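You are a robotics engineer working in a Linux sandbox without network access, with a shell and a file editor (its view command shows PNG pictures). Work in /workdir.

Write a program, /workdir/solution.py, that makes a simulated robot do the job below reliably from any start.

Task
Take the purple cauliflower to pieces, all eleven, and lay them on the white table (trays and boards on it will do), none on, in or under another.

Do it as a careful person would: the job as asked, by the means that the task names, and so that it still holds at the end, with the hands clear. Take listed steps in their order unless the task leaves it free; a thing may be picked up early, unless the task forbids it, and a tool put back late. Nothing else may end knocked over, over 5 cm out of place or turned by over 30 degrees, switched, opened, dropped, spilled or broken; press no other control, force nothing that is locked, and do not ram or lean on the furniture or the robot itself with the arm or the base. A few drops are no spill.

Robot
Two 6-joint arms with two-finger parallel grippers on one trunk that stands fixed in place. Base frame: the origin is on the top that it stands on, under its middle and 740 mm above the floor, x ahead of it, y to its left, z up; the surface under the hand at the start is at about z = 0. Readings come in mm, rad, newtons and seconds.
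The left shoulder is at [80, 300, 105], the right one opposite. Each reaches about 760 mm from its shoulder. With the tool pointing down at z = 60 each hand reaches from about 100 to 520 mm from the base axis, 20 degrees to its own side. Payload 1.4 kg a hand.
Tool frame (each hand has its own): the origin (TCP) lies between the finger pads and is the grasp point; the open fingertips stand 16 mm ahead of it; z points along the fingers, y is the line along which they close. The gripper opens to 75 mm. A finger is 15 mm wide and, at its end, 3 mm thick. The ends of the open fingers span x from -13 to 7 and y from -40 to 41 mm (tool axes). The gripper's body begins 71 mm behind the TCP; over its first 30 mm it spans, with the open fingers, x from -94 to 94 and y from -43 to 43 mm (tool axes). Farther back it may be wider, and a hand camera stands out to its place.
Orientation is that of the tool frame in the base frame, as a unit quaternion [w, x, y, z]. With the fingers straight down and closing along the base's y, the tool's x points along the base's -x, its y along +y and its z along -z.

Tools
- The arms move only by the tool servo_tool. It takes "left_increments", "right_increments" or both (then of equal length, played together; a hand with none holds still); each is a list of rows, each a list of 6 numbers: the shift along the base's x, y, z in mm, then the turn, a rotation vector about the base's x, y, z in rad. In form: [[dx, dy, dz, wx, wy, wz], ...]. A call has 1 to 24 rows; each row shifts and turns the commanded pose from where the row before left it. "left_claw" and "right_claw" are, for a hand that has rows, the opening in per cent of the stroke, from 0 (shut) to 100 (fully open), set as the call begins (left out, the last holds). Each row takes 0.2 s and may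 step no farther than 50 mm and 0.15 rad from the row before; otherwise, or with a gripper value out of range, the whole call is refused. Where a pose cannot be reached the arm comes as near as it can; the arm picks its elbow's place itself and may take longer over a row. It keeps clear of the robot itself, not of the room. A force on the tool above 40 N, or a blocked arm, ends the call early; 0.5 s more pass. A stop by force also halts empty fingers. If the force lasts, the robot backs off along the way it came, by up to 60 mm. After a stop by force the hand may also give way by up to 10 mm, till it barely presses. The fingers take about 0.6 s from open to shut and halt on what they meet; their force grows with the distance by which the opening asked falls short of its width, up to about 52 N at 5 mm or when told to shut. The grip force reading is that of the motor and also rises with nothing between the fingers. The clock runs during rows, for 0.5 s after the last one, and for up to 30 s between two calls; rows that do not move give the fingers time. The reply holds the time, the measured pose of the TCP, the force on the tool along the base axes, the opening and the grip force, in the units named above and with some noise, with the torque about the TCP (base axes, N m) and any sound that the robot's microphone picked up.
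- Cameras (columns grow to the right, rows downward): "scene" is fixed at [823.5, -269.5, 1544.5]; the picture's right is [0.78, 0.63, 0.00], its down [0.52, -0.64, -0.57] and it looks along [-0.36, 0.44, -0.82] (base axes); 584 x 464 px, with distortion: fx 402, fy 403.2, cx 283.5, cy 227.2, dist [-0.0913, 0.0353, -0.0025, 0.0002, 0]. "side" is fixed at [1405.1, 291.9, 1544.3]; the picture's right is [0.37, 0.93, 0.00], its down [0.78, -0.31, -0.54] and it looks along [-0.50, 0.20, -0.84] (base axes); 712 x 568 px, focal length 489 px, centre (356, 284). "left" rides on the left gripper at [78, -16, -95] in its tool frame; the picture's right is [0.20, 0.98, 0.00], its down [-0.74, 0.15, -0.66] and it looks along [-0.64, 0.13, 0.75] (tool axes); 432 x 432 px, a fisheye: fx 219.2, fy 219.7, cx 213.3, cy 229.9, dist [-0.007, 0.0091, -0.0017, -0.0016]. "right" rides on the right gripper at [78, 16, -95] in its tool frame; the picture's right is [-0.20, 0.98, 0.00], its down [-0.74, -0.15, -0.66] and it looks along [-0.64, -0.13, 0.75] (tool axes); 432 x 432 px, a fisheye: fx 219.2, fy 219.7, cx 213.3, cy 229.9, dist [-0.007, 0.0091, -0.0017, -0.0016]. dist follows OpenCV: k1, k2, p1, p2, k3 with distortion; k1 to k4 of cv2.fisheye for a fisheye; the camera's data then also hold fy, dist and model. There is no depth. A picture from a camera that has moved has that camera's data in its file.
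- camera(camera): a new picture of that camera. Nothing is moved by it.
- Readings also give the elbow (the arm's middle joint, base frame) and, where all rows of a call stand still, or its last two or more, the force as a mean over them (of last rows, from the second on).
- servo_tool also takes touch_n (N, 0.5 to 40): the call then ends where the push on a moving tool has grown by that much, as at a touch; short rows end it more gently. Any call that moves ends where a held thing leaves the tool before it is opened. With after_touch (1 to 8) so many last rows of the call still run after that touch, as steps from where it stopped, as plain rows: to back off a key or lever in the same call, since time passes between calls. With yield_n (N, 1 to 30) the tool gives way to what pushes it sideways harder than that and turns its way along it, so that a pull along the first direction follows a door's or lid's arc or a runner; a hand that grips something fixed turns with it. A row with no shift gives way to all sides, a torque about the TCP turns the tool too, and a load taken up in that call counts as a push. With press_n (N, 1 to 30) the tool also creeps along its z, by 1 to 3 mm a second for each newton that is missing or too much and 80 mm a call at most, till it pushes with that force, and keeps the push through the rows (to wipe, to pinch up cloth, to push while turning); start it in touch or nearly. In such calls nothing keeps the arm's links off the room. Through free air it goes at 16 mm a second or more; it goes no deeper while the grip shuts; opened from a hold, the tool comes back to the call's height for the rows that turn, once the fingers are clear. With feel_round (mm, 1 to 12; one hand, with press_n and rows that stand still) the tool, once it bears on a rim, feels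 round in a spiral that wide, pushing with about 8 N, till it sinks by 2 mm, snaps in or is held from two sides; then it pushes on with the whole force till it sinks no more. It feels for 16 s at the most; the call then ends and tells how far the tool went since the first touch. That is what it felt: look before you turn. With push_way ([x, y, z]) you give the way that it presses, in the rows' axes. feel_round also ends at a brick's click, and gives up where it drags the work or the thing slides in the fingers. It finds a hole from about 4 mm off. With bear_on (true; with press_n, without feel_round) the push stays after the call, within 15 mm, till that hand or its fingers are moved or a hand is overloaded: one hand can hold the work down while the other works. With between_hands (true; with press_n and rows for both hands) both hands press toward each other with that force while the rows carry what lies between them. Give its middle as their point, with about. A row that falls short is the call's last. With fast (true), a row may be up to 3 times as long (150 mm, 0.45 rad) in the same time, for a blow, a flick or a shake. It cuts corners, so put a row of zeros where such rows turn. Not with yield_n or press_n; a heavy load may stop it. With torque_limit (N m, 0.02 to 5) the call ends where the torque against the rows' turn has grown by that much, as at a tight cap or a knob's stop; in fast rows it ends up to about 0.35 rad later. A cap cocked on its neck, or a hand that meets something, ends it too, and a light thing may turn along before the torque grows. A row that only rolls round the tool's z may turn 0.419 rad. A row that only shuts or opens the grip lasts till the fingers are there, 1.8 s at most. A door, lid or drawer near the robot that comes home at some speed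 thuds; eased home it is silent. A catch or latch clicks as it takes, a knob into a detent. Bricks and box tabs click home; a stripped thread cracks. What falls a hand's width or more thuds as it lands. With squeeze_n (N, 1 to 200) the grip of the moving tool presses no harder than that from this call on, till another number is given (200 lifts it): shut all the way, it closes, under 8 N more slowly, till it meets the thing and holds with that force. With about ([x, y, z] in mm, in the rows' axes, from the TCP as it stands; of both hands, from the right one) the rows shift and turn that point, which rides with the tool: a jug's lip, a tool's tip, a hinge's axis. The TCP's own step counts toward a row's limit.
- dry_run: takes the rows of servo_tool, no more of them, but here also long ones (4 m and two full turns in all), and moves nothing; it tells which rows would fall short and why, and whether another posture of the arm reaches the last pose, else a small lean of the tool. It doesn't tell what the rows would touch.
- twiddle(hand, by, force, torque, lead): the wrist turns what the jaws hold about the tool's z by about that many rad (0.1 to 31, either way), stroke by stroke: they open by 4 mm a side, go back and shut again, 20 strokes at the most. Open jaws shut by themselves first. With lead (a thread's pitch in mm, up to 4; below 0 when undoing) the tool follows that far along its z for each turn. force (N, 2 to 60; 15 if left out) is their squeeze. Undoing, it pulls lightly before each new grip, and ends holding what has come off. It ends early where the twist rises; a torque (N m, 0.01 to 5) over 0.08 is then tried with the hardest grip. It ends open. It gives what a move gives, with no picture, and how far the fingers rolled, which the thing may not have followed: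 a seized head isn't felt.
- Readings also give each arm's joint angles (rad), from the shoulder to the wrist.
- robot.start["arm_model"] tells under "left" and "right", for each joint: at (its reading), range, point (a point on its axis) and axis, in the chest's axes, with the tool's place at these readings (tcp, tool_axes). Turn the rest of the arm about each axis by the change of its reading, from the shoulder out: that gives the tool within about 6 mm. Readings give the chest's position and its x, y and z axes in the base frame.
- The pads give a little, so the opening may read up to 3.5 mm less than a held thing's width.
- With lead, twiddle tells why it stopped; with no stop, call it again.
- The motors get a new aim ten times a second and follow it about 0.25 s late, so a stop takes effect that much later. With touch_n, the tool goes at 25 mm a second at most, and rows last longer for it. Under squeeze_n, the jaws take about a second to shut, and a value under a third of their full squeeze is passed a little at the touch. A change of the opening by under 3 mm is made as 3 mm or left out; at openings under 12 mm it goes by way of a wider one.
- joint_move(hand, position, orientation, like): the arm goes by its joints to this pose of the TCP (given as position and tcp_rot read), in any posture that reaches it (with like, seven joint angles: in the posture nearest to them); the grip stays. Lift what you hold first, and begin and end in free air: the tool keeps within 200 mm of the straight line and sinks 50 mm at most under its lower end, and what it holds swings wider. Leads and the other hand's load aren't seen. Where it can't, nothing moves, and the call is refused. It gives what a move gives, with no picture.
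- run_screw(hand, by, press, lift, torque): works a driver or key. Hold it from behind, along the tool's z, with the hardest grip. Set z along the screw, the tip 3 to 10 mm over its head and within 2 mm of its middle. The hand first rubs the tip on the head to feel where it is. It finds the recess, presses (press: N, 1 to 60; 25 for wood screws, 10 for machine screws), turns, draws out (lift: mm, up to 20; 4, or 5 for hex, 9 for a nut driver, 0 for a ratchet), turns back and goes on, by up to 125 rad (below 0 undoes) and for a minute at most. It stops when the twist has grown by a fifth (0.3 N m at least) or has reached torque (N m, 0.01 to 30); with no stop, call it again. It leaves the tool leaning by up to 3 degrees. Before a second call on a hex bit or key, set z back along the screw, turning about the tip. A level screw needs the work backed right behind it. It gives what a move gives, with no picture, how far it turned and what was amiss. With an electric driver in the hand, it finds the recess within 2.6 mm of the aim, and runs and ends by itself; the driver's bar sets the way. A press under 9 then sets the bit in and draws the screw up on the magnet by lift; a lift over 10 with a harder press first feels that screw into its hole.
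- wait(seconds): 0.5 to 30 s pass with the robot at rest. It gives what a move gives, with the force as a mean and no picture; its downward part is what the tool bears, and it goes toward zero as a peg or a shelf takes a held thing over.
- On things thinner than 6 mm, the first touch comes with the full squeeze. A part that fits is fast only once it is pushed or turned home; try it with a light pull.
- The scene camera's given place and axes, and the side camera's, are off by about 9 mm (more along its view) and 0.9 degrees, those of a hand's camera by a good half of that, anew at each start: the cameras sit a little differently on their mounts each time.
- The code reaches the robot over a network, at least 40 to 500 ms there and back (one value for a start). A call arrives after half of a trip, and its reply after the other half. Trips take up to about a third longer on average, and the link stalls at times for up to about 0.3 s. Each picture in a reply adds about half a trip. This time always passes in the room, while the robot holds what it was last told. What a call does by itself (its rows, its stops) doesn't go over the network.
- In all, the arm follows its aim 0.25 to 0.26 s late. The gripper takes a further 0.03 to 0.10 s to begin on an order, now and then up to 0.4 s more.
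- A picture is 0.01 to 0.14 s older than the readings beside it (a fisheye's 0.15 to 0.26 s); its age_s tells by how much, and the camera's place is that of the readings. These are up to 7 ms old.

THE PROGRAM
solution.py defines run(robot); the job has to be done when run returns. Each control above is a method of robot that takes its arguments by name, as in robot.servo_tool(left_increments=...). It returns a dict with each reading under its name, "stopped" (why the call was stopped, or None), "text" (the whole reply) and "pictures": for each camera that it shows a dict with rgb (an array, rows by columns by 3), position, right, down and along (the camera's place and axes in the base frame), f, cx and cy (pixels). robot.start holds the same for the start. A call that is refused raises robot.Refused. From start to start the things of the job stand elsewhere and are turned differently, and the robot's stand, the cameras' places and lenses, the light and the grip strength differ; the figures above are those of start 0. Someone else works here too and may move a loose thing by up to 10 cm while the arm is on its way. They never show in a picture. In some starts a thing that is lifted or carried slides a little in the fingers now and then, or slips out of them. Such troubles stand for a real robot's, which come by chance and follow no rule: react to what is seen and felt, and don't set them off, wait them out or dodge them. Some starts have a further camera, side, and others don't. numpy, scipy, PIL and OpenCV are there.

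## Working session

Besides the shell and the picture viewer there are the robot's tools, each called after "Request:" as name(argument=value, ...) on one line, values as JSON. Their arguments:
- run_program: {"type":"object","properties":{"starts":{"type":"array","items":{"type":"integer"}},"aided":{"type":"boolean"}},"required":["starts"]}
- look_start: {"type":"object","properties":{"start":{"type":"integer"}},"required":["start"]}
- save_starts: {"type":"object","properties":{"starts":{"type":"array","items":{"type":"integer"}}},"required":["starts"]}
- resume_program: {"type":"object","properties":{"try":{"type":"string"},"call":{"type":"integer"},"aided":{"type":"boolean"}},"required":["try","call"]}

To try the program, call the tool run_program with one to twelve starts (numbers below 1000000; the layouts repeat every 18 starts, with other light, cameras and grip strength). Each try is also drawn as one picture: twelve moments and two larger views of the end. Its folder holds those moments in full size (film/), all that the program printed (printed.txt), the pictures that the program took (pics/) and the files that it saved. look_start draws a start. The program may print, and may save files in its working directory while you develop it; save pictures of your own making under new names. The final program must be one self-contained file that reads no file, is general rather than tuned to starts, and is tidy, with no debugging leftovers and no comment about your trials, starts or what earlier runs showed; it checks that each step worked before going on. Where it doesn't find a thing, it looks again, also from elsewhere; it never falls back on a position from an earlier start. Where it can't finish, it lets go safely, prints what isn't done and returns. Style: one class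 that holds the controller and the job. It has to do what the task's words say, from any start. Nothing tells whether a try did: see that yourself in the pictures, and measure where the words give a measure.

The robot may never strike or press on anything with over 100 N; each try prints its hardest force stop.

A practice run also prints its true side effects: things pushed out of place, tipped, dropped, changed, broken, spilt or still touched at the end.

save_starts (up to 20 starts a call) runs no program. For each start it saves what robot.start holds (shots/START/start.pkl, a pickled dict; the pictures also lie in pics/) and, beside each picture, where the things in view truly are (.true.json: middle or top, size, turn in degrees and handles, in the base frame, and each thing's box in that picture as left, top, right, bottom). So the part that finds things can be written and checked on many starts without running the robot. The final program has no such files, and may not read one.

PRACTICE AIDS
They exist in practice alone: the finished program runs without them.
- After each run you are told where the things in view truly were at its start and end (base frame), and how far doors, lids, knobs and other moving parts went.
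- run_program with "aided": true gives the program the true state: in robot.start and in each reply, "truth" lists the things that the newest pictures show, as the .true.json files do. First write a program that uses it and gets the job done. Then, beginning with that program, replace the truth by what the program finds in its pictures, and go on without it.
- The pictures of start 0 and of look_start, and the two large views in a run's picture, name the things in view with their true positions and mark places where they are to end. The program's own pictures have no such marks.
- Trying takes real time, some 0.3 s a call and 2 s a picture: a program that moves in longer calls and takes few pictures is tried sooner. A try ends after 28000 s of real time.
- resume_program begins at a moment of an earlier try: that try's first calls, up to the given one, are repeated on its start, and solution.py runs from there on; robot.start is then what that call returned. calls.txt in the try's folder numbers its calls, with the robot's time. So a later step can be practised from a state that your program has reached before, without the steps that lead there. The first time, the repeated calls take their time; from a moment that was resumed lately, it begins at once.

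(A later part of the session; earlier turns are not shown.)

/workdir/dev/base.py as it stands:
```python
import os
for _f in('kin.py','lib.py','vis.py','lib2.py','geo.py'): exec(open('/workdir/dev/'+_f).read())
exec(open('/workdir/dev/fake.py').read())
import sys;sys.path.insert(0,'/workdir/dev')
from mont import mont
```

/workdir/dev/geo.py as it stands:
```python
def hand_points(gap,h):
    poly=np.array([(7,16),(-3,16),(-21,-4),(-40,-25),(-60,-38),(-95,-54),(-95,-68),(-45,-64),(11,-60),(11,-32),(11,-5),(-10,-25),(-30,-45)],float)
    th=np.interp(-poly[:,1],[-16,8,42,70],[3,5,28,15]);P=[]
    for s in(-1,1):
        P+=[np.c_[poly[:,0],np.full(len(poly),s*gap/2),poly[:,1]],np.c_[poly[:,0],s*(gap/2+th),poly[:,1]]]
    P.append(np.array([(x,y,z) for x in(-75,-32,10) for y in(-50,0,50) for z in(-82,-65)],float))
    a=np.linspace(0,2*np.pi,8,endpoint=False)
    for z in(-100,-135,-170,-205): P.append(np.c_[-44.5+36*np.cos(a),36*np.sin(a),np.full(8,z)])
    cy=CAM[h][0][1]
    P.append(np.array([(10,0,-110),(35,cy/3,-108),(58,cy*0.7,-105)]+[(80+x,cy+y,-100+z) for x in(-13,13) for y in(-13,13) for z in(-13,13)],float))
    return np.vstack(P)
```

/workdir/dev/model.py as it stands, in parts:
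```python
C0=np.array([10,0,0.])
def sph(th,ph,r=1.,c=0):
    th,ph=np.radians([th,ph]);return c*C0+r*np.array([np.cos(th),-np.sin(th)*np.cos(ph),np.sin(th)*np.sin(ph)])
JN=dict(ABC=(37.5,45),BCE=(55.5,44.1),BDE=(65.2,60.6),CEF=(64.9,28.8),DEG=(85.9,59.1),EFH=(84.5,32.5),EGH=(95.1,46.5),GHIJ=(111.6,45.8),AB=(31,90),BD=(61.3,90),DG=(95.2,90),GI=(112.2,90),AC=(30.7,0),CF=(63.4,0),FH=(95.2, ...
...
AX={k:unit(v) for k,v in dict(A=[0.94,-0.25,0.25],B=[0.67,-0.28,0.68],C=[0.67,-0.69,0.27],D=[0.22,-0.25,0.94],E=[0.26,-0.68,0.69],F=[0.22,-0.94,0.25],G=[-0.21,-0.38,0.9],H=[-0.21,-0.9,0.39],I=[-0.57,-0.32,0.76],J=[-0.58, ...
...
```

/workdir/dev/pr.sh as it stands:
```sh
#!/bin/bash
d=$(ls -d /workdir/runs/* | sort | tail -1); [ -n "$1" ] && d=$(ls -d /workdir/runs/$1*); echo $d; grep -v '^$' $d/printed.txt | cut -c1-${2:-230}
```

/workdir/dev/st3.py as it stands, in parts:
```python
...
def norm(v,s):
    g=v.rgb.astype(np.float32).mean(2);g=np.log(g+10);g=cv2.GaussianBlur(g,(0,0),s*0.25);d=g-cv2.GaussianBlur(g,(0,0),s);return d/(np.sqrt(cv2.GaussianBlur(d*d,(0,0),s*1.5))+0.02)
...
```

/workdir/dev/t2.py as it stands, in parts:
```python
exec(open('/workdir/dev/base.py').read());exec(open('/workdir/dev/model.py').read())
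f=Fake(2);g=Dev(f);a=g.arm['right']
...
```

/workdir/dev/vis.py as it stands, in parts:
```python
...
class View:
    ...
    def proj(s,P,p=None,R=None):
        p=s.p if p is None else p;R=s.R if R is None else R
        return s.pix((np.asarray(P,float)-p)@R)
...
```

View /workdir/start0/pics/000_scene.png

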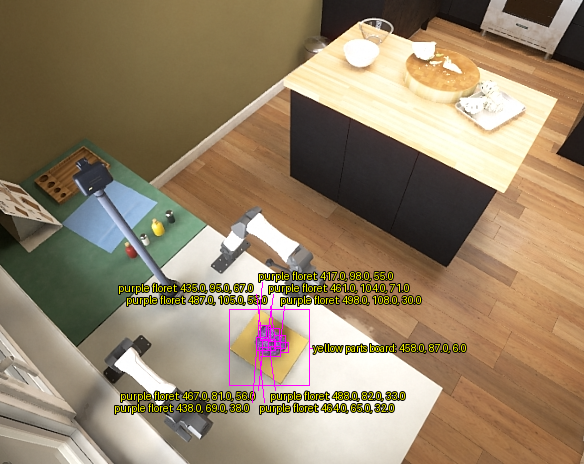

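```bash
cd /workdir; cat dev/st3.py; cat dev/e14.py; for i in 22 23 24 25 26 27; do echo "--- e$i"; cat dev/e$i.py; done; cat dev/fake.py; ls runs
```

```text
exec(open('/workdir/dev/base.py').read())
vs=[]
for d in pickle.load(open('/workdir/dev/views_all.pkl','rb')):
    v=View.__new__(View);v.__dict__=d;vs.append(v)
def norm(v,s):
    g=v.rgb.astype(np.float32).mean(2);g=np.log(g+10);g=cv2.GaussianBlur(g,(0,0),s*0.25);d=g-cv2.GaussianBlur(g,(0,0),s);return d/(np.sqrt(cv2.GaussianBlur(d*d,(0,0),s*1.5))+0.02)
for v in vs:
    v.n=norm(v,3);v.pu=purpleness(cv2.GaussianBlur(v.rgb,(0,0),0.7))
    v.use=v.good and(v.s==12 or (v.s==0 and v.i<=8) or (v.s==8 and v.i<=11))
    if v.s==0 and v.i>=21:
        M0=H([436,103,0],Zr(4))@H([0,19.5,0],np.eye(3));M1=H([424,91,0],Zr(-9))@H([0,19.5,0],np.eye(3))
        v.p,v.R=PR(inv(M1)@M0@H(v.p,v.R))
c0=np.array([10,0,0.]);n0=unit([np.cos(1.22),-np.sin(1.22)*.707,np.sin(1.22)*.707]);e1=unit(np.array([-1,0,0.])+n0*n0[0]);e2=np.cross(n0,e1)
if e2[2]<0:e2=-e2
st=0.6;A,B=np.meshgrid(np.radians(np.arange(-73,80,st)),np.radians(np.arange(-50,50.1,st)))
ang=np.hypot(A,B)+1e-9;D=np.cos(ang)[...,None]*n0+(np.sin(ang)/ang)[...,None]*(A[...,None]*e1+B[...,None]*e2)
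TH=np.degrees(np.arccos(D[...,0]));valid=(D[...,1]<0.01)&(D[...,2]>-0.01)&(TH<143)
r=np.interp(TH,[0,30,45,80,100,113,125,135,143],[76,75,82,86,84,78,70,60,50])
def normals(r,sm):
    P=c0+D*cv2.GaussianBlur(r,(0,0),sm)[...,None];n=np.cross(np.gradient(P,axis=1),np.gradient(P,axis=0));n/=np.linalg.norm(n,axis=-1,keepdims=True);return n*np.sign((n*D).sum(-1))[...,None]
def weight(v,P,N):
    e=v.p-P;d=np.linalg.norm(e,axis=-1);return np.clip((e*N).sum(-1)/d-0.45,0,0.35)*np.minimum(1,(110/d)**2)
def sweep(r,offs,sig,pen):
    N=normals(r,10);P0=c0+D*r[...,None];C=[]
    U=[v for v in vs if v.use];W0=[weight(v,P0,N)*valid for v in U]
    for o in offs:
        P=P0+D*o;S=np.zeros(r.shape);W=S.copy();S2=S.copy();W2=S.copy()
        for v,w in zip(U,W0):
            m=w>0
            if not m.any(): continue
            uv=v.proj(P[m]);x=samp(v.n,uv);w=w[m]*(samp(v.pu,uv)>0.05)
            S[m]+=w*x;S2[m]+=w*w*x*x;W[m]+=w;W2[m]+=w*w
        C.append(cv2.GaussianBlur(((S*S-S2)/(W*W-W2+0.05)).astype(np.float32),(0,0),sig)-pen*o*o)
    C=np.array(C);k=C.argmax(0);sc=C.max(0);o=np.array(offs)[k]
    rn=ndi.median_filter(r+o,5);w=np.clip(sc,0.001,1)**2*valid+1e-9
    return cv2.GaussianBlur(rn*w,(0,0),1.2)/cv2.GaussianBlur(w,(0,0),1.2),sc
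def texture(r,key):
    N=normals(r,6);P=c0+D*r[...,None];S=0;W=0
    for v in vs:
        if not v.use: continue
        w=weight(v,P,N)**2*valid;uv=v.proj(P);x=samp(key(v),uv)
        S=S+(w[...,None] if x.ndim==3 else w)*x;W=W+w
    return S/((W[...,None] if x.ndim==3 else W)+1e-9)
def refine(r):
    N=normals(r,6);P=c0+D*r[...,None];T={}
    for s in(10,5,3):
        for v in vs: v.k=norm(v,s)
        T[s]=texture(r,lambda v:v.k)
    o=[]
    for v in vs:
        w=weight(v,P,N)*valid*(TH<135)*(D[...,1]<-0.06)*(D[...,2]>0.06);m=w>0.1;m[::2]=False;m[:,::2]=False
        if m.sum()<350: v.use=False;continue
        p,R=v.p,v.R;Pm=P[m];cen=Pm.mean(0)
        for s in(10,5,3):
            k=norm(v,s);t=T[s][m];gx=cv2.Sobel(k,cv2.CV_32F,1,0)/8;gy=cv2.Sobel(k,cv2.CV_32F,0,1)/8
            for it in range(12):
                def mv(x): Q=rv(x[3:]/60);return cen+Q@(p-cen)+x[:3],Q@R
                uv=v.proj(Pm,p,R);x=samp(k,uv);G=np.c_[samp(gx,uv),samp(gy,uv)]
                Jm=np.column_stack([((v.proj(Pm,*mv(np.eye(6)[i]*0.1))-uv)*G).sum(1)*10 for i in range(6)])
                gn=(x@t)/(t@t);dx=np.linalg.solve(Jm.T@Jm+np.eye(6)*0.3,Jm.T@(t*gn-x))*1.8;p,R=mv(dx)
        cc=np.corrcoef(samp(k,v.proj(Pm,p,R)),t)[0,1]
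        o.append((v.s,v.i,round(cc,2),round(np.linalg.norm(p-v.p),1)))
        v.use=cc>0.4
        if v.use: v.p,v.R=p,R
    print(sum(v.use for v in vs),'cc',np.median([x[2] for x in o]),'move',np.median([x[3] for x in o]),[x for x in o if x[2]<0.4])
r,sc=sweep(r,np.arange(-12,10.1,1),3,0.001);print(np.median(sc[valid]))
for it in range(3):
    refine(r)
    r,sc=sweep(cv2.GaussianBlur(r,(0,0),2),np.arange(-6,6.1,0.5),2.0,0.002);print(np.median(sc[valid]))
tex=texture(r,lambda v:v.rgb.astype(np.float32)).astype(np.uint8)[...,::-1]
pickle.dump(dict(c0=c0,D=D,r=r,sc=sc,valid=valid,tex=tex,TH=TH,views=[(v.s,v.i,v.use,v.p,v.R) for v in vs]),open('/workdir/dev/dome.pkl','wb'))
a=cv2.applyColorMap(np.clip((r-55)*7.3,0,255).astype(np.uint8),cv2.COLORMAP_TURBO)*valid[...,None]
cv2.imwrite('/workdir/tmp/m.png',cv2.resize(np.vstack([tex[::-1],a[::-1]]),None,fx=4,fy=4,interpolation=cv2.INTER_CUBIC))
def clear(g,h,q,HP):
    p,R,P,A=g.arm[h].fk(q,True);W=HP@R.T+p
    m=(inv(g.M)@np.c_[W,np.ones(len(W))].T).T[:,:3]
    d=np.linalg.norm(m-np.c_[np.clip(m[:,0],-10,20),np.zeros(len(m))-15,np.zeros(len(m))+10],axis=1)-72
    b=g.arm[h].pt[0]
    return min(W[:,2].min()-20,d.min(),(np.hypot(W[:,0]-10,W[:,1])-65).min(),(np.linalg.norm(W-np.c_[np.tile(b[:2],(len(W),1)),np.clip(W[:,2],0,300)],axis=1)-95).min(),P[3:,2].min()-60,380-np.abs(W[:,1]).max()+60)
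def run(robot):
    g=Dev(robot);M=g.M;c=(M@[15,-25,25,1])[:3];out=[];rng=np.random.default_rng(1)
    for h in('left','right'):
        a=g.arm[h];HP=hand_points(75,h);cand=[]
        N=150
        for i in range(N):
            z=0.15+0.85*(i+0.5)/N;az=i*2.39996;u=np.array([np.cos(az)*np.sqrt(1-z*z),np.sin(az)*np.sqrt(1-z*z),z])
            if (M[:3,:3].T@u)[1]>0.5 and i%3: continue
            best=None
            for d in(135,165):
              for roll in range(-180,180,20):
                for off in (32,42):
                    eye=c+u*d;up=rv(u*np.radians(roll))@unit(np.array([0,0,1.])-u*u[2])
                    p,R=campose(h,eye,c-up*d*np.tan(np.radians(off)),up)
                    if (HP@R.T+p)[:,2].min()<38: continue
                    q,e=a.ik(p,R,a.at,it=25)
                    if e>1 or clear(g,h,q,HP)<14: continue
                    cost=np.abs(q-a.at).sum()+off*0.03
                    if best is None or cost<best[0]: best=(cost,q,u)
              if best: break
            if best: cand.append(best)
        print(h,len(cand))
        sel=[]
        for cnd in sorted(cand,key=lambda x:x[2][2]):
            if all(np.linalg.norm(cnd[2]-s[2])>0.24 for s in sel): sel.append(cnd)
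        q=g.q(h);n=0
        while sel:
            sel.sort(key=lambda s:np.abs(s[1]-q).sum());s=sel.pop(0)
            def ok(q0,q1): return all(clear(g,h,q0+(q1-q0)*t,HP)>9 for t in np.linspace(0,1,12))
            path=None
            if ok(q,s[1]): path=[s[1]]
            else:
                for k in range(60):
                    v=(q+s[1])/2+rng.normal(0,0.25,6)+[0,-0.1,-0.2,0,0,0];v=np.clip(v,a.rng[:,0]+0.05,a.rng[:,1]-0.05)
                    if ok(q,v) and ok(v,s[1]): path=[v,s[1]];break
            if not path: continue
            ps=[];q0=q
            for v in path:
                m=int(np.abs(v-q0).max()/0.06)+1;ps+=[a.fk(q0+(v-q0)*k/m) for k in range(1,m+1)];q0=v
            sub=ps[::max(1,len(ps)//20)]+ps[-1:]
            if 'short' in robot.dry_run(**{h+'_increments':g.rows(h,sub[-24:])})['text']: continue
            g.play(h,ps+ps[-1:]*3);q=s[1]
            r=g.look(h);out.append((h,r['pictures'][h],g.true(h)@g.mnt[h],H(*g.pose(h))));n+=1
        print(h,'views',n)
        for k in range(200):
            v=(q+a.at)/2+rng.normal(0,0.25 if k else 0,6);v=np.clip(v,a.rng[:,0]+0.05,a.rng[:,1]-0.05)
            if ok(q,v) and ok(v,a.at): break
        ps=[];q0=q
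        for v in (v,a.at):
            m=int(np.abs(v-q0).max()/0.06)+1;ps+=[a.fk(q0+(v-q0)*k/m) for k in range(1,m+1)];q0=v
        g.play(h,ps)
    pickle.dump((out,g.board,robot.start['truth']),open('views.pkl','wb'))
    print('\n'*2500)
--- e22
def run(robot):
    g=Dev(robot,'/workdir/dev/s2_A.pkl');h='left';o='right';M=g.M
    r=g.claw(h,45,4,squeeze_n=8);r=g.claw(h,0,10,squeeze_n=8);print(r[h+'_finger_gap'],r[h+'_gripper_force'])
    u=M[:3,:3]@unit([1,-0.03,0.15])
    for k in range(26):
        r=both(g,{h:(u*2.5,Z3),o:(-u*2.5,Z3)})
        print(k,(inv(M)@g.true(h))[:3,3].round(),(inv(M)@g.true(o))[:3,3].round(),M[:3,:3].T@r[h+'_mean force'],M[:3,:3].T@r[o+'_mean force'],r[h+'_finger_gap'],r[h+'_gripper_force'],r[o+'_finger_gap'],' '.join(sounds(r))[:70])
        if k%3==0: g.call('camera',camera=h)
        if r['stopped'] or 'pop' in r['text'] or r[h+'_finger_gap']<5: break
    print('\n'*2500)
--- e23
def run(robot):
    g=Dev(robot,'/workdir/dev/s2_A.pkl');h='left';o='right'
    up=np.array([20,0,60.])
    both(g,{h:(up,Z3),o:(up,Z3)},n=6)
    M0=Mfull(g.call('camera',camera=o),'B');G0=inv(M0)@H(*g.pose(o));print(np.degrees(g.q(o)),np.degrees(g.q(h)))
    g.claw(o,45,4);z=g.pose(o)[1][:,2]
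    for k in range(3):
        M=Mfull(g.call('camera',camera=o),'B');print('head',(inv(M0)@M)[:3,3],np.degrees(rlog((inv(M0)@M)[:3,:3])))
        G=M@H([-1,0,-11 if k else -4],np.eye(3))@G0;g.D[o]=np.eye(4);g.settle(o,G,n=2);print((inv(M)@H(*g.pose(o)))[:3,3]-G0[:3,3],g.last['right_mean force'])
    r=g.claw(o,0,6,squeeze_n=48);print(r[o+'_finger_gap'],r[o+'_gripper_force'])
    M=g.M=Mfull(g.call('camera',camera=o),'B');print((inv(M)@H(*g.pose(o)))[:3,3]-G0[:3,3])
    g.keep('/workdir/dev/s2_A2.pkl')
    u=M[:3,:3]@unit([1,-0.03,0.08])
    for k in range(30):
        r=both(g,{h:(u*4,Z3),o:(-u*4,Z3)})
        print(k,(inv(M)@g.true(h))[:3,3].round(),M[:3,:3].T@r[h+'_mean force'],M[:3,:3].T@r[o+'_mean force'],r[h+'_finger_gap'],r[h+'_gripper_force'],r[o+'_finger_gap'],' '.join(sounds(r))[:70])
        if r['stopped'] or 'pop' in r['text']: break
    g.call('camera',camera=o)
    print('\n'*2500)
--- e24
def run(robot):
    g=Dev(robot,'/workdir/dev/s2_pry.pkl');M=g.M;h='left';RR=RR_
    u=-g.true(h)[:3,2]
    tip=lambda:(inv(M)@g.true(h)@[2,0,16,1])[:3]
    rad=lambda:np.linalg.norm(tip()-C0)
    for k in range(4): both(g,{h:(u*(RR-rad()),Z3)})
    c=None
    for mm in np.arange(RR*0.52-13,50,3):
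        r=g.claw(h,mm,3)
        if mm-r['left_finger_gap']>0.9: c=r['left_finger_gap'];break
    print('contact',c,mm,tip(),rad())
    for ex in list(np.arange(1,7,0.5))+[8,10,14]:
        r=g.claw(h,c-2.5,2) if ex==1 else r
        if ex==1: both(g,{h:(u*(RR-rad()),Z3)});r=g.claw(h,c+1.5,3)
        F=u@r['left_mean force']
        r=both(g,{h:(-u*np.clip(3+ex*2.5-F,0,4)*1.3,Z3)})
        if ex>1: g.claw(h,c+ex-3.6,1);r=g.claw(h,c+ex,3)
        print('cmd %.1f gap %.1f ex %.1f'%(c+ex,r['left_finger_gap'],c+ex-r['left_finger_gap']),r['left_gripper_force'],tip(),'r %.1f push %.0f'%(rad(),u@r['left_mean force']),sounds(r))
        if 'pop' in r['text']: break
    moved(g,g.look(h))
    print('\n'*2500)
--- e25
def run(robot):
    g=Dev(robot,'/workdir/dev/s2_pry.pkl');M=g.M;h='left';o='right'
    u=-g.true(h)[:3,2];X=M[:3,0]
    tip=lambda:(inv(g.M)@g.true(h)@[2,0,16,1])[:3]
    rad=lambda:np.linalg.norm(tip()-C0)
    for k in range(4): both(g,{h:(u*(70-rad()),Z3)})
    g.claw(h,31,4)
    def push(P):
        for k in range(12):
            F=u@g.last['left_mean force']
            if F>P-1.5: break
            r=both(g,{h:(-u*np.clip(P-F,0,4)*1.3,Z3),o:(X*np.clip(P-F,0,4)*1.0,Z3)})
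            if 'pop' in r['text']: print('POP in push')
    c=31
    for k in range(9):
        push(min(26,8+6*k));g.M=Mtruth(g.call('camera',camera=o));gap=g.last['left_finger_gap']
        c=gap+min(2.5+k*0.7,9);g.claw(h,c-3.6,1);r=g.claw(h,c,3)
        print('cmd %.1f gap %.1f ex %.1f'%(c,r['left_finger_gap'],c-r['left_finger_gap']),tip(),'r %.1f push %.0f'%(rad(),u@r['left_mean force']),M[:3,:3].T@r['left_mean force'],sounds(r))
        if 'pop' in r['text']: break
    moved(g,g.look(h))
    print('\n'*2500)
--- e26
def run(robot):
    g=Dev(robot);M=g.M
    a=np.radians(55)
    G=M@H([-46,-13,17],frame([np.cos(a),0,-np.sin(a)],[0,-1,0]))
    h='right'
    g.tgo(h,H([0,0,40],np.eye(3))@back(G,35),right_claw=54);g.look(h)
    g.tline(h,back(G,35),hold=2);g.look(h);g.settle(h,back(G,35));g.look(h);g.settle(h,back(G,35))
    g.shift(h,back(G,35),back(G,8),6,hold=2);r=g.look(h);g.settle(h,back(G,8),n=2)
    g.shift(h,back(G,8),G,3,hold=2);g.settle(h,G,n=2)
    r=g.claw(h,0,8,squeeze_n=200);r=g.look(h)
    M=g.M=Mtruth(r);print('stem',(inv(M)@g.true(h))[:3,3],g.last['right_finger_gap'],g.last['right_gripper_force'])
    h='left';o='right'
    G=M@H([66,-21,57],frame([-1,0,-1],[0,-1,0]))
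    g.line(h,[330,200,150])
    enter(g,h,G,50,8)
    r=g.claw(h,0,8,squeeze_n=45);print('B',(inv(M)@g.true(h))[:3,3],r['left_finger_gap'],r['left_gripper_force'])
    u=M[:3,:3]@unit([.8,-0.2,0.56]);s=''
    for k in range(34):
        r=both(g,{h:(u*4,Z3),o:(-u*4,Z3)})
        if r['stopped'] or 'pop' in r['text']: break
        F=(M[:3,:3].T@r[h+'_mean force'],M[:3,:3].T@r[o+'_mean force']);s+=' %.0f'%(-F[0]@AX['B'])
    print(s,F,' '.join(sounds(r))[:70],r[h+'_finger_gap'],r[o+'_finger_gap'])
    print('\n'*2500)
--- e27
def run(robot):
    g=Dev(robot,'/workdir/dev/s2_A2.pkl');h='left';o='right';M=g.M
    u=M[:3,:3]@unit([1,-0.03,0.08])
    r=g.claw(o,32,3,squeeze_n=10);both(g,{o:(u*3,Z3)});r=g.claw(o,0,10,squeeze_n=10)
    def rel():
        M=Mfull(g.call('camera',camera=o),'B');return (inv(M)@H(*g.pose(o)))[:3,3]
    print(r[o+'_finger_gap'],r[o+'_gripper_force'],rel())
    for sg,n in((-1,14),(1,30)):
      for k in range(n):
        r=both(g,{h:(sg*u*3,Z3),o:(-sg*u*3,Z3)})
        print(k,(M[:3,:3].T@r[h+'_mean force'])[0].round(1),M[:3,:3].T@r[o+'_mean force'],r[o+'_finger_gap'],r[o+'_gripper_force'],rel() if k%2 else '',' '.join(sounds(r))[:70])
        if r['stopped'] or 'pop' in r['text'] or r[o+'_finger_gap']<5: break
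    print('\n'*2500)
import pickle,json
class Fake:
    def __init__(s,n):
        s.start=pickle.load(open('/workdir/shots/%d/start.pkl'%n,'rb'))
        s.start['truth']=json.load(open('/workdir/shots/%d/pics/000_scene.true.json'%n))['things']
002_start4
003_start4
004_start4
005_start7
006_start4
007_start4
008_start4
009_start4
010_start4
011_start4
012_start4
013_start4
014_start4
015_start4
016_start2
017_start2
018_start2
019_start2
020_start4
021_start2
022_start2
023_start2
024_start2
025_start2
026_start2
027_start0
027_start12
027_start8
028_start0
028_start12
028_start8
029_start12
030_start2
031_start2
032_start2
033_start2
034_start2
035_start2
036_start12
037_start12
038_start2
039_start2
040_start2
041_start2
042_start2
043_start2
044_start2
045_start2
046_start2
047_start2
048_start2
049_start1
049_start3
049_start5
049_start6
049_start9
050_start2
```

```bash
cd /workdir; cat dev/st4.py; cat dev/mont.py; cat > tmp/a.py <<'E'
exec(open('/workdir/dev/base.py').read())
vs=pickle.load(open('/workdir/dev/views_all.pkl','rb'))
print(len(vs),vs[0].keys())
ims=[]
sel=[v for v in vs if v['s']==12][::3][:16]
for d in sel:
    v=View.__new__(View);v.__dict__=d
    c=v.proj(np.array([15,-25,25.]));x,y=int(c[0]),int(c[1])
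    im=cv2.copyMakeBorder(v.rgb,120,120,120,120,0)[y:y+240,x:x+240]
    ims.append(cv2.resize(im,(360,360),interpolation=cv2.INTER_CUBIC))
while len(ims)%4: ims.append(ims[0]*0)
cv2.imwrite('tmp/m.png',np.vstack([np.hstack(ims[i:i+4]) for i in range(0,len(ims),4)])[...,::-1])
E
python3 tmp/a.py
```

```text
exec(open('/workdir/dev/base.py').read())
from scipy.spatial import ConvexHull
d=pickle.load(open('/workdir/dev/dome.pkl','rb'));c0,D,r,valid,tex,TH=[d[k] for k in('c0','D','r','valid','tex','TH')]
nB,nA=r.shape
J_=dict(ABC=(272,332),BCE=(392,337),BDE=(452,238),CEF=(450,430),DEG=(592,237),EFH=(583,416),EGH=(656,322),GHIJ=(766,327),AB=(180,155),BD=(385,65),DG=(632,15),GI=(757,15),AC=(190,490),CF=(400,605),FH=(632,650),HJ=(775,640),IJ=(990,323),tip=(15,332),I2=(990,80),J2=(990,590))
def cell(n): x,y=J_[n];return np.array([x/4-0.5+0.125,nB-1-(y/4-0.5+0.125)])
def dirn(n):
    x,y=cell(n);v=np.array([ndi.map_coordinates(D[...,k],[[y],[x]],order=1,mode='nearest')[0] for k in range(3)]);return unit(v)
for n in J_:
    v=dirn(n);x,y=cell(n);print(n,'th %.1f phi %.1f r %.1f'%(np.degrees(np.arccos(v[0])),np.degrees(np.arctan2(v[2],-v[1])),ndi.map_coordinates(r,[[y],[x]],order=1,mode='nearest')[0]))
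walls=dict(AB=('AB','ABC'),AC=('AC','ABC'),BC=('ABC','BCE'),BE=('BCE','BDE'),CE=('BCE','CEF'),BD=('BD','BDE'),CF=('CF','CEF'),DE=('BDE','DEG'),EF=('CEF','EFH'),DG=('DG','DEG'),FH=('FH','EFH'),EG=('DEG','EGH'),EH=('EFH','EGH'),GH=('EGH','GHIJ'),GI=('GI','GHIJ'),HJ=('HJ','GHIJ'),IJ=('GHIJ','IJ'))
cen=dict(A=(170,330),B=(340,230),C=(340,420),D=(520,140),E=(520,330),F=(520,520),G=(690,180),H=(690,470),I=(860,200),J=(860,450));J_.update(cen)
BB=dict(A=(39,85,0,38,0,35),B=(27,75,0,42,18,68),C=(26,74,19,69,0,42),D=(2.5,47.5,0,40,31,87),E=(5,52,18,70,18,70),F=(4,46,31,87,0,40),G=(-18.5,14.5,0,53,27,84),H=(-18,15,27,81,0,52),I=(-35,-4,0,44,18,67),J=(-34.5,-3.5,17,67,0,45))
N={}
for w,(a,b) in walls.items():
    n=unit(np.cross(dirn(a),dirn(b)));n*=np.sign(n@dirn(w[1]));N[w]=n;N[w[::-1]]=-n
P=c0+D*r[...,None];lab=np.zeros(r.shape,int);out={}
for i,f in enumerate('ABCDEFGHIJ'):
    m=valid&(TH<136)&(D[...,1]<-0.03)&(D[...,2]>0.03)
    for w in N:
        if w[0]==f: m&=(D@N[w]<-0.006)
    lab[m]=i+1;Q=P[m];R_=c0+D[m]*37.5
    A_=np.vstack([Q,R_])*[1,-1,1]
    print(f,np.c_[A_.min(0),A_.max(0)].ravel().round(1),BB[f],'axis',unit(D[m].mean(0)).round(2).tolist())
    out[f]=m
pickle.dump(dict(N=N,mask=out),open('/workdir/dev/cells.pkl','wb'))
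im=tex.copy();im[(lab==0)&valid]//=3
cv2.imwrite('/workdir/tmp/m.png',cv2.resize(im[::-1],None,fx=4,fy=4,interpolation=cv2.INTER_CUBIC))
import sys,cv2,numpy as np,os
def mont(files,out,cols=4,scale=1.0,crop=None):
    ims=[]
    for f in files:
        im=cv2.imread(f) if isinstance(f,str) else f
        if crop: im=im[crop[1]:crop[3],crop[0]:crop[2]]
        im=cv2.resize(im,None,fx=scale,fy=scale,interpolation=cv2.INTER_CUBIC if scale>1 else cv2.INTER_AREA)
        if isinstance(f,str): cv2.putText(im,os.path.basename(f)[:-4],(3,14),0,0.45,(0,255,255),1)
        ims.append(im)
    H=max(i.shape[0] for i in ims);W=max(i.shape[1] for i in ims)
    ims=[cv2.copyMakeBorder(i,0,H-i.shape[0],0,W-i.shape[1],0) for i in ims]
    while len(ims)%cols: ims.append(np.zeros_like(ims[0]))
    cv2.imwrite(out,np.vstack([np.hstack(ims[i:i+cols]) for i in range(0,len(ims),cols)]))
if __name__=='__main__':
    mont(sys.argv[4:],sys.argv[1],int(sys.argv[2]),float(sys.argv[3]))
131 dict_keys(['rgb', 'p', 'R', 'f', 'c', 'model', 'd', 'good', 's', 'h', 'i', 'n4'])
```

View /workdir/tmp/m.png

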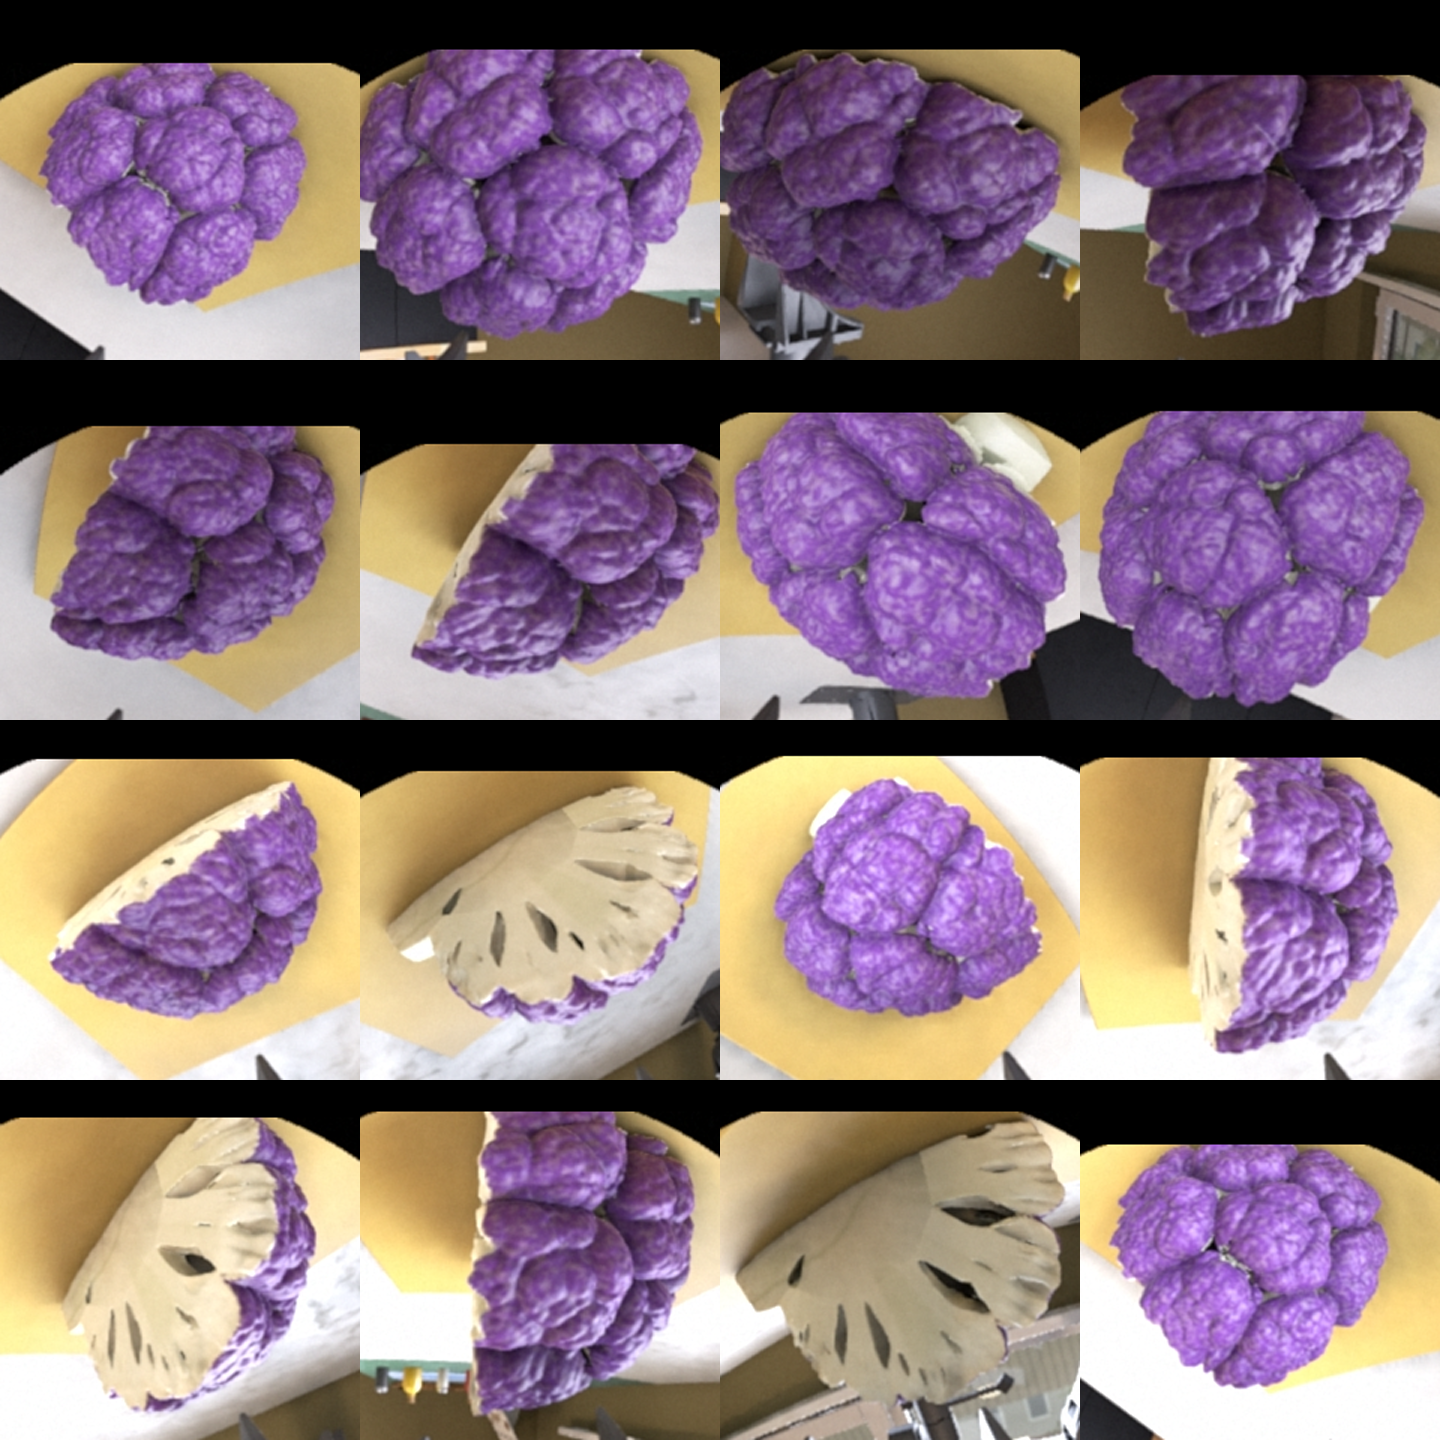

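```bash
cd /workdir; grep -l "pop" runs/*/printed.txt; for r in 022 031 032 033 034 035; do dev/pr.sh $r 150 | tail -22; done
```

```text
runs/012_start4/printed.txt
runs/022_start2/printed.txt
runs/023_start2/printed.txt
runs/045_start2/printed.txt
runs/046_start2/printed.txt
/workdir/runs/022_start2
pull | l p[ 67.4 -23.   56.7] F[-0.  0. -0.] M[-0.13, -0.03, 0.01] g30.4/21 | r p[-49.3 -12.3  17. ] F[-2.  0.  4.] M[0.07, -0.04, -0.05] g21.4/42 
twist 0 1 | l p[ 67.6 -23.   57.4] F[ 0.  1. -0.] M[-0.32, -0.02, -0.16] g30.4/20 | r p[-49.1 -12.4  17.2] F[-3. -0.  4.] M[0.12, -0.05, 0.0] g21.2/41
twist 1 3 | l p[ 67.2 -23.5  58.7] F[0. 1. 0.] M[-0.52, 0.03, -0.22] g30.4/21 | r p[-49.2 -12.5  17.5] F[-3. -1.  5.] M[0.21, -0.02, 0.06] g21.2/41 
twist 2 7 | l p[ 67.6 -23.6  59.7] F[1. 2. 1.] M[-0.5, -0.03, -0.24] g30.4/21 | r p[-49.  -12.8  17.9] F[-3. -1.  5.] M[0.24, -0.04, 0.05] g21.2/41 
   core [  1. -22.  22.] 117.0 3 10 odd: []
twist 3 10 | l p[ 68.1 -23.5  60.2] F[-0.  1. -0.] M[-0.6, -0.03, -0.23] g30.6/21 | r p[-48.4 -12.8  18.4] F[-3. -0.  5.] M[0.21, 0.0, 0.0] g21.2/40 
twist 4 14 | l p[ 68.6 -23.4  60.7] F[1. 2. 1.] M[-0.63, 0.03, -0.21] g30.8/23 | r p[-48.1 -12.9  18.9] F[-3. -1.  5.] M[0.27, -0.02, -0.03] g21.2/41 
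twist 5 17 | l p[ 69.  -23.   60.6] F[-0.  2.  1.] M[-0.58, -0.05, -0.21] g31.2/24 | r p[-48.1 -13.4  19. ] F[-2. -1.  5.] M[0.28, 0.0, -0.01] g21.2/4
   core [  2. -23.  22.] 117.0 5 10 odd: []
twist 6 19 | l p[ 68.9 -22.9  61. ] F[2. 2. 3.] M[-0.75, 0.01, -0.35] g31.2/26 | r p[-48.1 -13.6  19.4] F[-4. -1.  6.] M[0.24, -0.01, 0.07] g21.2/41 
twist 7 23 | l p[ 69.4 -21.9  60.8] F[-0.  1.  1.] M[-0.73, -0.11, -0.34] g31.6/27 | r p[-47.7 -13.6  19.3] F[-3. -1.  5.] M[0.29, 0.02, 0.03] g21.2/4
twist 8 26 | l p[ 69.8 -20.9  60.5] F[0. 1. 2.] M[-0.63, -0.04, -0.39] g31.6/28 | r p[-47.6 -13.7  19.5] F[-4. -1.  5.] M[0.25, -0.03, 0.1] g21.2/41 
   core [  3. -23.  24.] 118.0 6 10 odd: []
twist 9 34 | l p[ 69.1 -18.9  60.6] F[0. 1. 1.] M[-0.06, -0.08, -0.02] g31.6/27 | r p[-48.6 -14.5  18.7] F[-2.  0.  2.] M[-0.18, -0.07, -0.04] g21.2/4
   core [  2. -23.  22.] 119.0 4 10 odd: [([52, -26, 48], 122.0, 12)]
KEEP /workdir/dev/s2_pop.pkl after call 16
/workdir/runs/031_start2
[ 60.3 -16.4  42.7] 67.94061418286661
20 20.4 0.1 []
24 24.4 0.1 []
27 27.2 0.0 []
30 30.4 0.1 []
33 33.2 0.0 []
36 35.0 0.0 []
[ 57.6 -17.6  48. ] 69.85276830926568
cmd 36.5 35.2 0.1 [ 57.9 -17.5  48.1] r 70.1 []
cmd 37.0 36.0 0.1 [ 58.4 -17.3  47.9] r 70.2 []
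cmd 37.5 36.2 0.2 [ 58.7 -16.7  47.8] r 70.3 []
cmd 38.0 36.8 0.1 [ 59.1 -16.5  47.7] r 70.4 []
cmd 38.5 37.2 0.0 [ 59.2 -17.3  47.7] r 70.7 []
cmd 39.0 37.6 0.1 [ 59.5 -17.3  47.6] r 70.8 []
cmd 39.5 38.0 0.0 [ 59.7 -17.2  47.6] r 70.9 []
cmd 40.0 40.2 0.0 [ 60.6 -17.2  47.2] r 71.3 []
cmd 40.5 40.0 0.1 [ 61.1 -16.5  47.1] r 71.4 []
   core [  0. -19.  18.] 120.0 1 10 odd: [([113, -243, 14], 179.0, 47)]
/workdir/runs/032_start2
[ 54.2 -15.2  39.6] 61.33062831257451
20 20.4 0.2 []
23 23.2 0.1 []
26 26.2 0.0 []
29 27.8 0.1 []
[ 51.2 -15.9  43.4] 61.93543490988207
cmd 29.8 27.8 0.1 [ 51.5 -15.8  43.4] r 62.1 []
cmd 30.3 27.8 0.0 [ 51.6 -15.8  43.4] r 62.2 []
cmd 30.8 28.0 0.0 [ 51.6 -15.8  43.5] r 62.2 []
cmd 31.3 28.4 0.0 [ 52.6 -16.   43.1] r 62.7 []
cmd 31.8 28.8 0.1 [ 52.8 -15.8  43.1] r 62.7 []
cmd 32.3 29.2 0.0 [ 52.8 -15.8  43.1] r 62.7 []
cmd 32.8 29.2 0.0 [ 52.5 -15.9  43.3] r 62.7 []
cmd 33.3 29.4 0.0 [ 52.2 -15.9  43.6] r 62.8 []
cmd 33.8 29.6 0.1 [ 52.3 -15.8  43.7] r 62.9 []
cmd 34.3 30.4 0.1 [ 52.6 -16.4  44.4] r 63.6 []
cmd 34.8 30.6 0.0 [ 52.6 -16.5  44.6] r 63.8 []
cmd 35.3 31.8 0.0 [ 54.3 -14.7  45.1] r 64.9 []
   core [ -1. -19.  18.] 120.0 0 10 odd: [([113, -243, 14], 179.0, 47)]
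tw  12 p [ 65 -24  60] Ft [ -1  -3 -11] Mt [-0.56, -0.05, 1.35] g22.4/48 | F 13 M 0.35 g21.2 
tw  15 p [ 64 -24  61] Ft [  0  -2 -11] Mt [-0.48, -0.21, 1.41] g22.4/49 | F 14 M 0.37 g21.2 
tw  16 p [ 64 -24  62] Ft [ -1  -2 -11] Mt [-0.56, -0.16, 1.49] g22.4/49 | F 15 M 0.39 g21.2 
   core [ -2. -25.  24.] 120.0 6 10 odd: []
tw  19 p [ 64 -24  63] Ft [ -1  -2 -11] Mt [-0.48, -0.12, 1.57] g22.4/49 | F 15 M 0.46 g21.2 
tw  22 p [ 64 -24  63] Ft [ -1  -2 -10] Mt [-0.43, -0.05, 1.64] g22.6/50 | F 15 M 0.42 g21.2 
tw  25 p [ 63 -23  64] Ft [ -2  -3 -12] Mt [-0.6, 0.01, 1.5] g22.6/50 | F 17 M 0.21 g20.6 
   core [ -2. -28.  26.] 124.0 9 10 odd: []
tw  28 p [ 62 -23  65] Ft [ -2  -2 -11] Mt [-0.6, -0.0, 1.52] g22.8/51 | F 18 M 0.23 g20.4 
tw  31 p [ 62 -22  65] Ft [ -1  -3 -12] Mt [-0.56, -0.12, 1.51] g22.8/51 | F 18 M 0.29 g20.0 
tw  33 p [ 62 -22  66] Ft [ -1  -3 -12] Mt [-0.6, -0.13, 1.58] g22.8/52 | F 19 M 0.32 g20.0 
   core [ -2. -31.  28.] 128.0 10 10 odd: []
tw  36 p [ 62 -22  67] Ft [ -2  -3 -12] Mt [-0.64, -0.08, 1.59] g23.0/52 | F 19 M 0.33 g19.6 
tw  38 p [ 61 -22  68] Ft [ -2  -3 -13] Mt [-0.76, 0.03, 1.75] g23.0/52 | F 19 M 0.36 g19.6 
tw  41 p [ 61 -22  68] Ft [ -2  -4 -14] Mt [-0.6, -0.11, 1.72] g23.2/54 | F 20 M 0.38 g19.6 
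   core [ -3. -35.  30.] 132.0 13 10 odd: []
tw  44 p [ 60 -21  69] Ft [ -2  -3 -13] Mt [-0.69, -0.06, 1.78] g23.2/54 | F 20 M 0.40 g19.4 
tw  46 p [ 60 -21  70] Ft [ -1  -3 -13] Mt [-0.61, -0.15, 1.85] g23.2/54 | F 21 M 0.46 g19.4 
tw  49 p [ 59 -20  70] Ft [ -2  -4 -14] Mt [-0.69, -0.12, 1.94] g23.6/55 | F 21 M 0.49 g19.4 
   core [ -4. -38.  32.] 138.0 15 10 odd: []
tw  51 p [ 59 -20  71] Ft [ -1  -4 -14] Mt [-0.69, -0.18, 1.94] g23.4/54 | F 21 M 0.52 g19.4 
   core [ -3. -39.  32.] 140.0 16 10 odd: []
/workdir/runs/034_start2
[14.1 -1.6  2.5] {'name': 'purple cauliflower', 'centre': [197.0, -20.0, 34.0], 'size': [92.0, 39.0, 39.0], 'yaw': 119.0, 'tilt': 4, 'foot_top_z': [12
[ 69.1 -25.6   2.5] {'name': 'purple cauliflower', 'centre': [197.0, 39.0, 34.0], 'size': [92.0, 39.0, 39.0], 'yaw': 116.0, 'tilt': 3, 'foot_top_z': [
[ 70.5 -27.3   2.5] {'name': 'purple cauliflower', 'centre': [198.0, 41.0, 34.0], 'size': [92.0, 39.0, 39.0], 'yaw': 116.0, 'tilt': 3, 'foot_top_z': [
[ 77.3 -38.2   1.5] {'name': 'purple cauliflower', 'centre': [205.0, 52.0, 33.0], 'size': [92.0, 39.0, 39.0], 'yaw': 117.0, 'tilt': 3, 'foot_top_z': [
KEEP /workdir/dev/s2_over.pkl after call 20
0 [79.4 -9.4 47. ] [6.1 0.6 9.8] [-5.4  3.5  8.8] 
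1 [79.5 -9.7 46.7] [ 5.5  1.4 12.8] [-6.2  4.5 10. ] 
2 [80.  -8.9 46.1] [ 5.6  1.7 16.8] [-5.6  4.6 13.2] 
3 [80.1 -8.8 45.7] [ 5.5  1.8 20.7] [-4.   3.4 13.9] 
4 [82.2 -9.3 46.3] [ 5.6  0.8 23.3] [-5.6  3.4 17.2] stops so far: 1 stopped in row 4 (right hand): the arm was blocked (hand on something outside); t
   core [  1. -20.  18.] 117.0 0 10 odd: [([60, -202, 14], 179.0, 47)]
[62.9 61.5] 
[62.9 61.5] 
[62.9 61.5] 
[62.9 61.5] 
[63.8 62.4] 
[63.8 62.4] 
[64.7 63.3] 
[64.7 63.3] 
[66.9 65.6] 
[67.8 66.5] 
  board fit poor 0.06489170811892829 [16  0  0 23]
edge [65.5 64.2]
KEEP /workdir/dev/s2_over2.pkl after call 53
0 [ 69.4 -12.2  42.7] [-1.1 -0.3  0.7] [-5.2  2.   9.2] 
1 [ 69.5 -12.4  39.2] [-0.8 -0.4  0.9] [-5.8  1.7 10. ] 
2 [ 70.1 -12.6  37.1] [-0.  -0.2  2.3] [-6.1  2.5  9.8] 
3 [ 70.  -12.4  36.5] [-0.2 -0.8  4.7] [-5.2  3.7 11.6] 
4 [ 70.2 -12.   35.2] [ 0.5 -1.6  9.3] [-4.2  3.6 12.8] 
5 [ 70.2 -11.5  34.7] [ 0.7 -2.5 12.2] [-6.1  3.3 15.3] 
   core [  2. -19.  18.] 117.0 0 10 odd: [([64, -198, 14], 179.0, 47)]
6 [ 70.7 -11.3  35. ] [ 1.4 -2.7 16.4] [-5.3  3.4 15.5] stops so far: 1 stopped in row 4 (right hand): the arm was blocked (hand on something outside)
   core [  2. -19.  18.] 117.0 0 10 odd: [([64, -198, 14], 179.0, 47)]
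```

```bash
cd /workdir; cat > dev/hull.py <<'E'
exec(open('/workdir/dev/base.py').read());exec(open('/workdir/dev/model.py').read())
from scipy.spatial import ConvexHull
d=pickle.load(open('/workdir/dev/dome.pkl','rb'));c0,D,r,valid,tex,TH=[d[k] for k in('c0','D','r','valid','tex','TH')]
cl=pickle.load(open('/workdir/dev/cells.pkl','rb'))
P=c0+D*r[...,None]
CELL=dict(A=['tip','AB','ABC','AC'],B=['AB','BD','BDE','BCE','ABC'],C=['AC','CF','CEF','BCE','ABC'],D=['BD','DG','DEG','BDE'],E=['BCE','BDE','DEG','EGH','EFH','CEF'],F=['CF','FH','EFH','CEF'],G=['DG','GI','GHIJ','EGH','DEG'],H=['FH','HJ','GHIJ','EGH','EFH'],I=['GI','I2','IJ','GHIJ'],J=['HJ','J2','IJ','GHIJ'])
JN.update(tip=(0,45),I2=(142,90),J2=(142,0))
HULL={}
for f,c in CELL.items():
    Q=P[cl['mask'][f]]
    root=np.array([C0+sph(*JN[j])*35.5/(sph(*JN[j])@AX[f]) for j in c])
    X=np.vstack([Q,root]);h=ConvexHull(X);HULL[f]=X[h.vertices]
    A_=X*[1,-1,1];print(f,np.c_[A_.min(0),A_.max(0)].ravel().round(1),len(h.vertices),np.linalg.norm(root-C0,axis=1))
pickle.dump(HULL,open('/workdir/dev/hull.pkl','wb'))
# sections through the model
def sect(ax,o,e1,e2):
    g=np.arange(-65,100,0.5);A,B=np.meshgrid(g,np.arange(95,-10,-0.5));X=np.array(o)+A[...,None]*e1+B[...,None]*e2
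    im=np.full(A.shape+(3,),255,np.uint8);rng=np.random.default_rng(3)
    for f in HULL:
        E=ConvexHull(HULL[f]).equations;m=np.ones(A.shape,bool)
        for e in E: m&=X@e[:3]+e[3]<0
        c=rng.integers(60,220,3);im[m]=c
        if m.sum()>30: y,x=np.array(np.where(m)).mean(1);cv2.putText(im,f,(int(x),int(y)),0,0.5,(0,0,0),1)
    im[::20,::20]=0;cv2.putText(im,ax,(3,14),0,0.5,(0,0,0),1);return im
X=np.array([1,0,0.]);ims=[]
for ph in(84,72,60,45): ims.append(sect('phi %d'%ph,[0,0,0],X,sph(90,ph)))
for th in(40,48,56,70,78,86,100,108): ims.append(sect('th %d'%th,C0,np.array([0,-1,0.]),sph(th,90)))
cv2.imwrite('/workdir/tmp/m.png',np.vstack([np.hstack(ims[i:i+4]) for i in(0,4,8)]))
E
python3 dev/hull.py
```

```text
A [39.4 86.5 -0.  36.3  0.  36.2] 295 [37.9 38.2 37.1 38.1]
B [25.7 75.8  0.  44.6 16.1 68.9] 438 [38.2 38.5 37.4 37.8 37.4]
C [25.8 74.2 16.2 69.5  0.  43.3] 460 [38.2 38.7 37.3 37.6 37.5]
D [ 4.1 47.4  0.  41.2 29.6 85.5] 429 [38.1 38.6 37.3 37.4]
E [ 4.3 52.5 16.6 69.6 16.3 70.6] 482 [37.7 37.2 37.2 37.8 36.9 37.4]
F [ 5.1 45.2 29.6 86.8  0.  42.4] 312 [37.7 38.6 37.5 37.3]
G [-20.5  14.7   0.   53.8  25.6  84.3] 464 [38.8 38.9 38.4 38.2 37.3]
H [-21.3  16.5  25.1  81.2   0.   55.9] 440 [38.9 39.3 38.7 38.8 37.7]
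I [-35.7  -4.2   0.   46.1  17.8  68.4] 365 [38.7 38.8 38.1 38.5]
J [-35.8  -4.3  16.9  66.3   0.   47.7] 298 [38.7 38.8 38.2 38.7]
```

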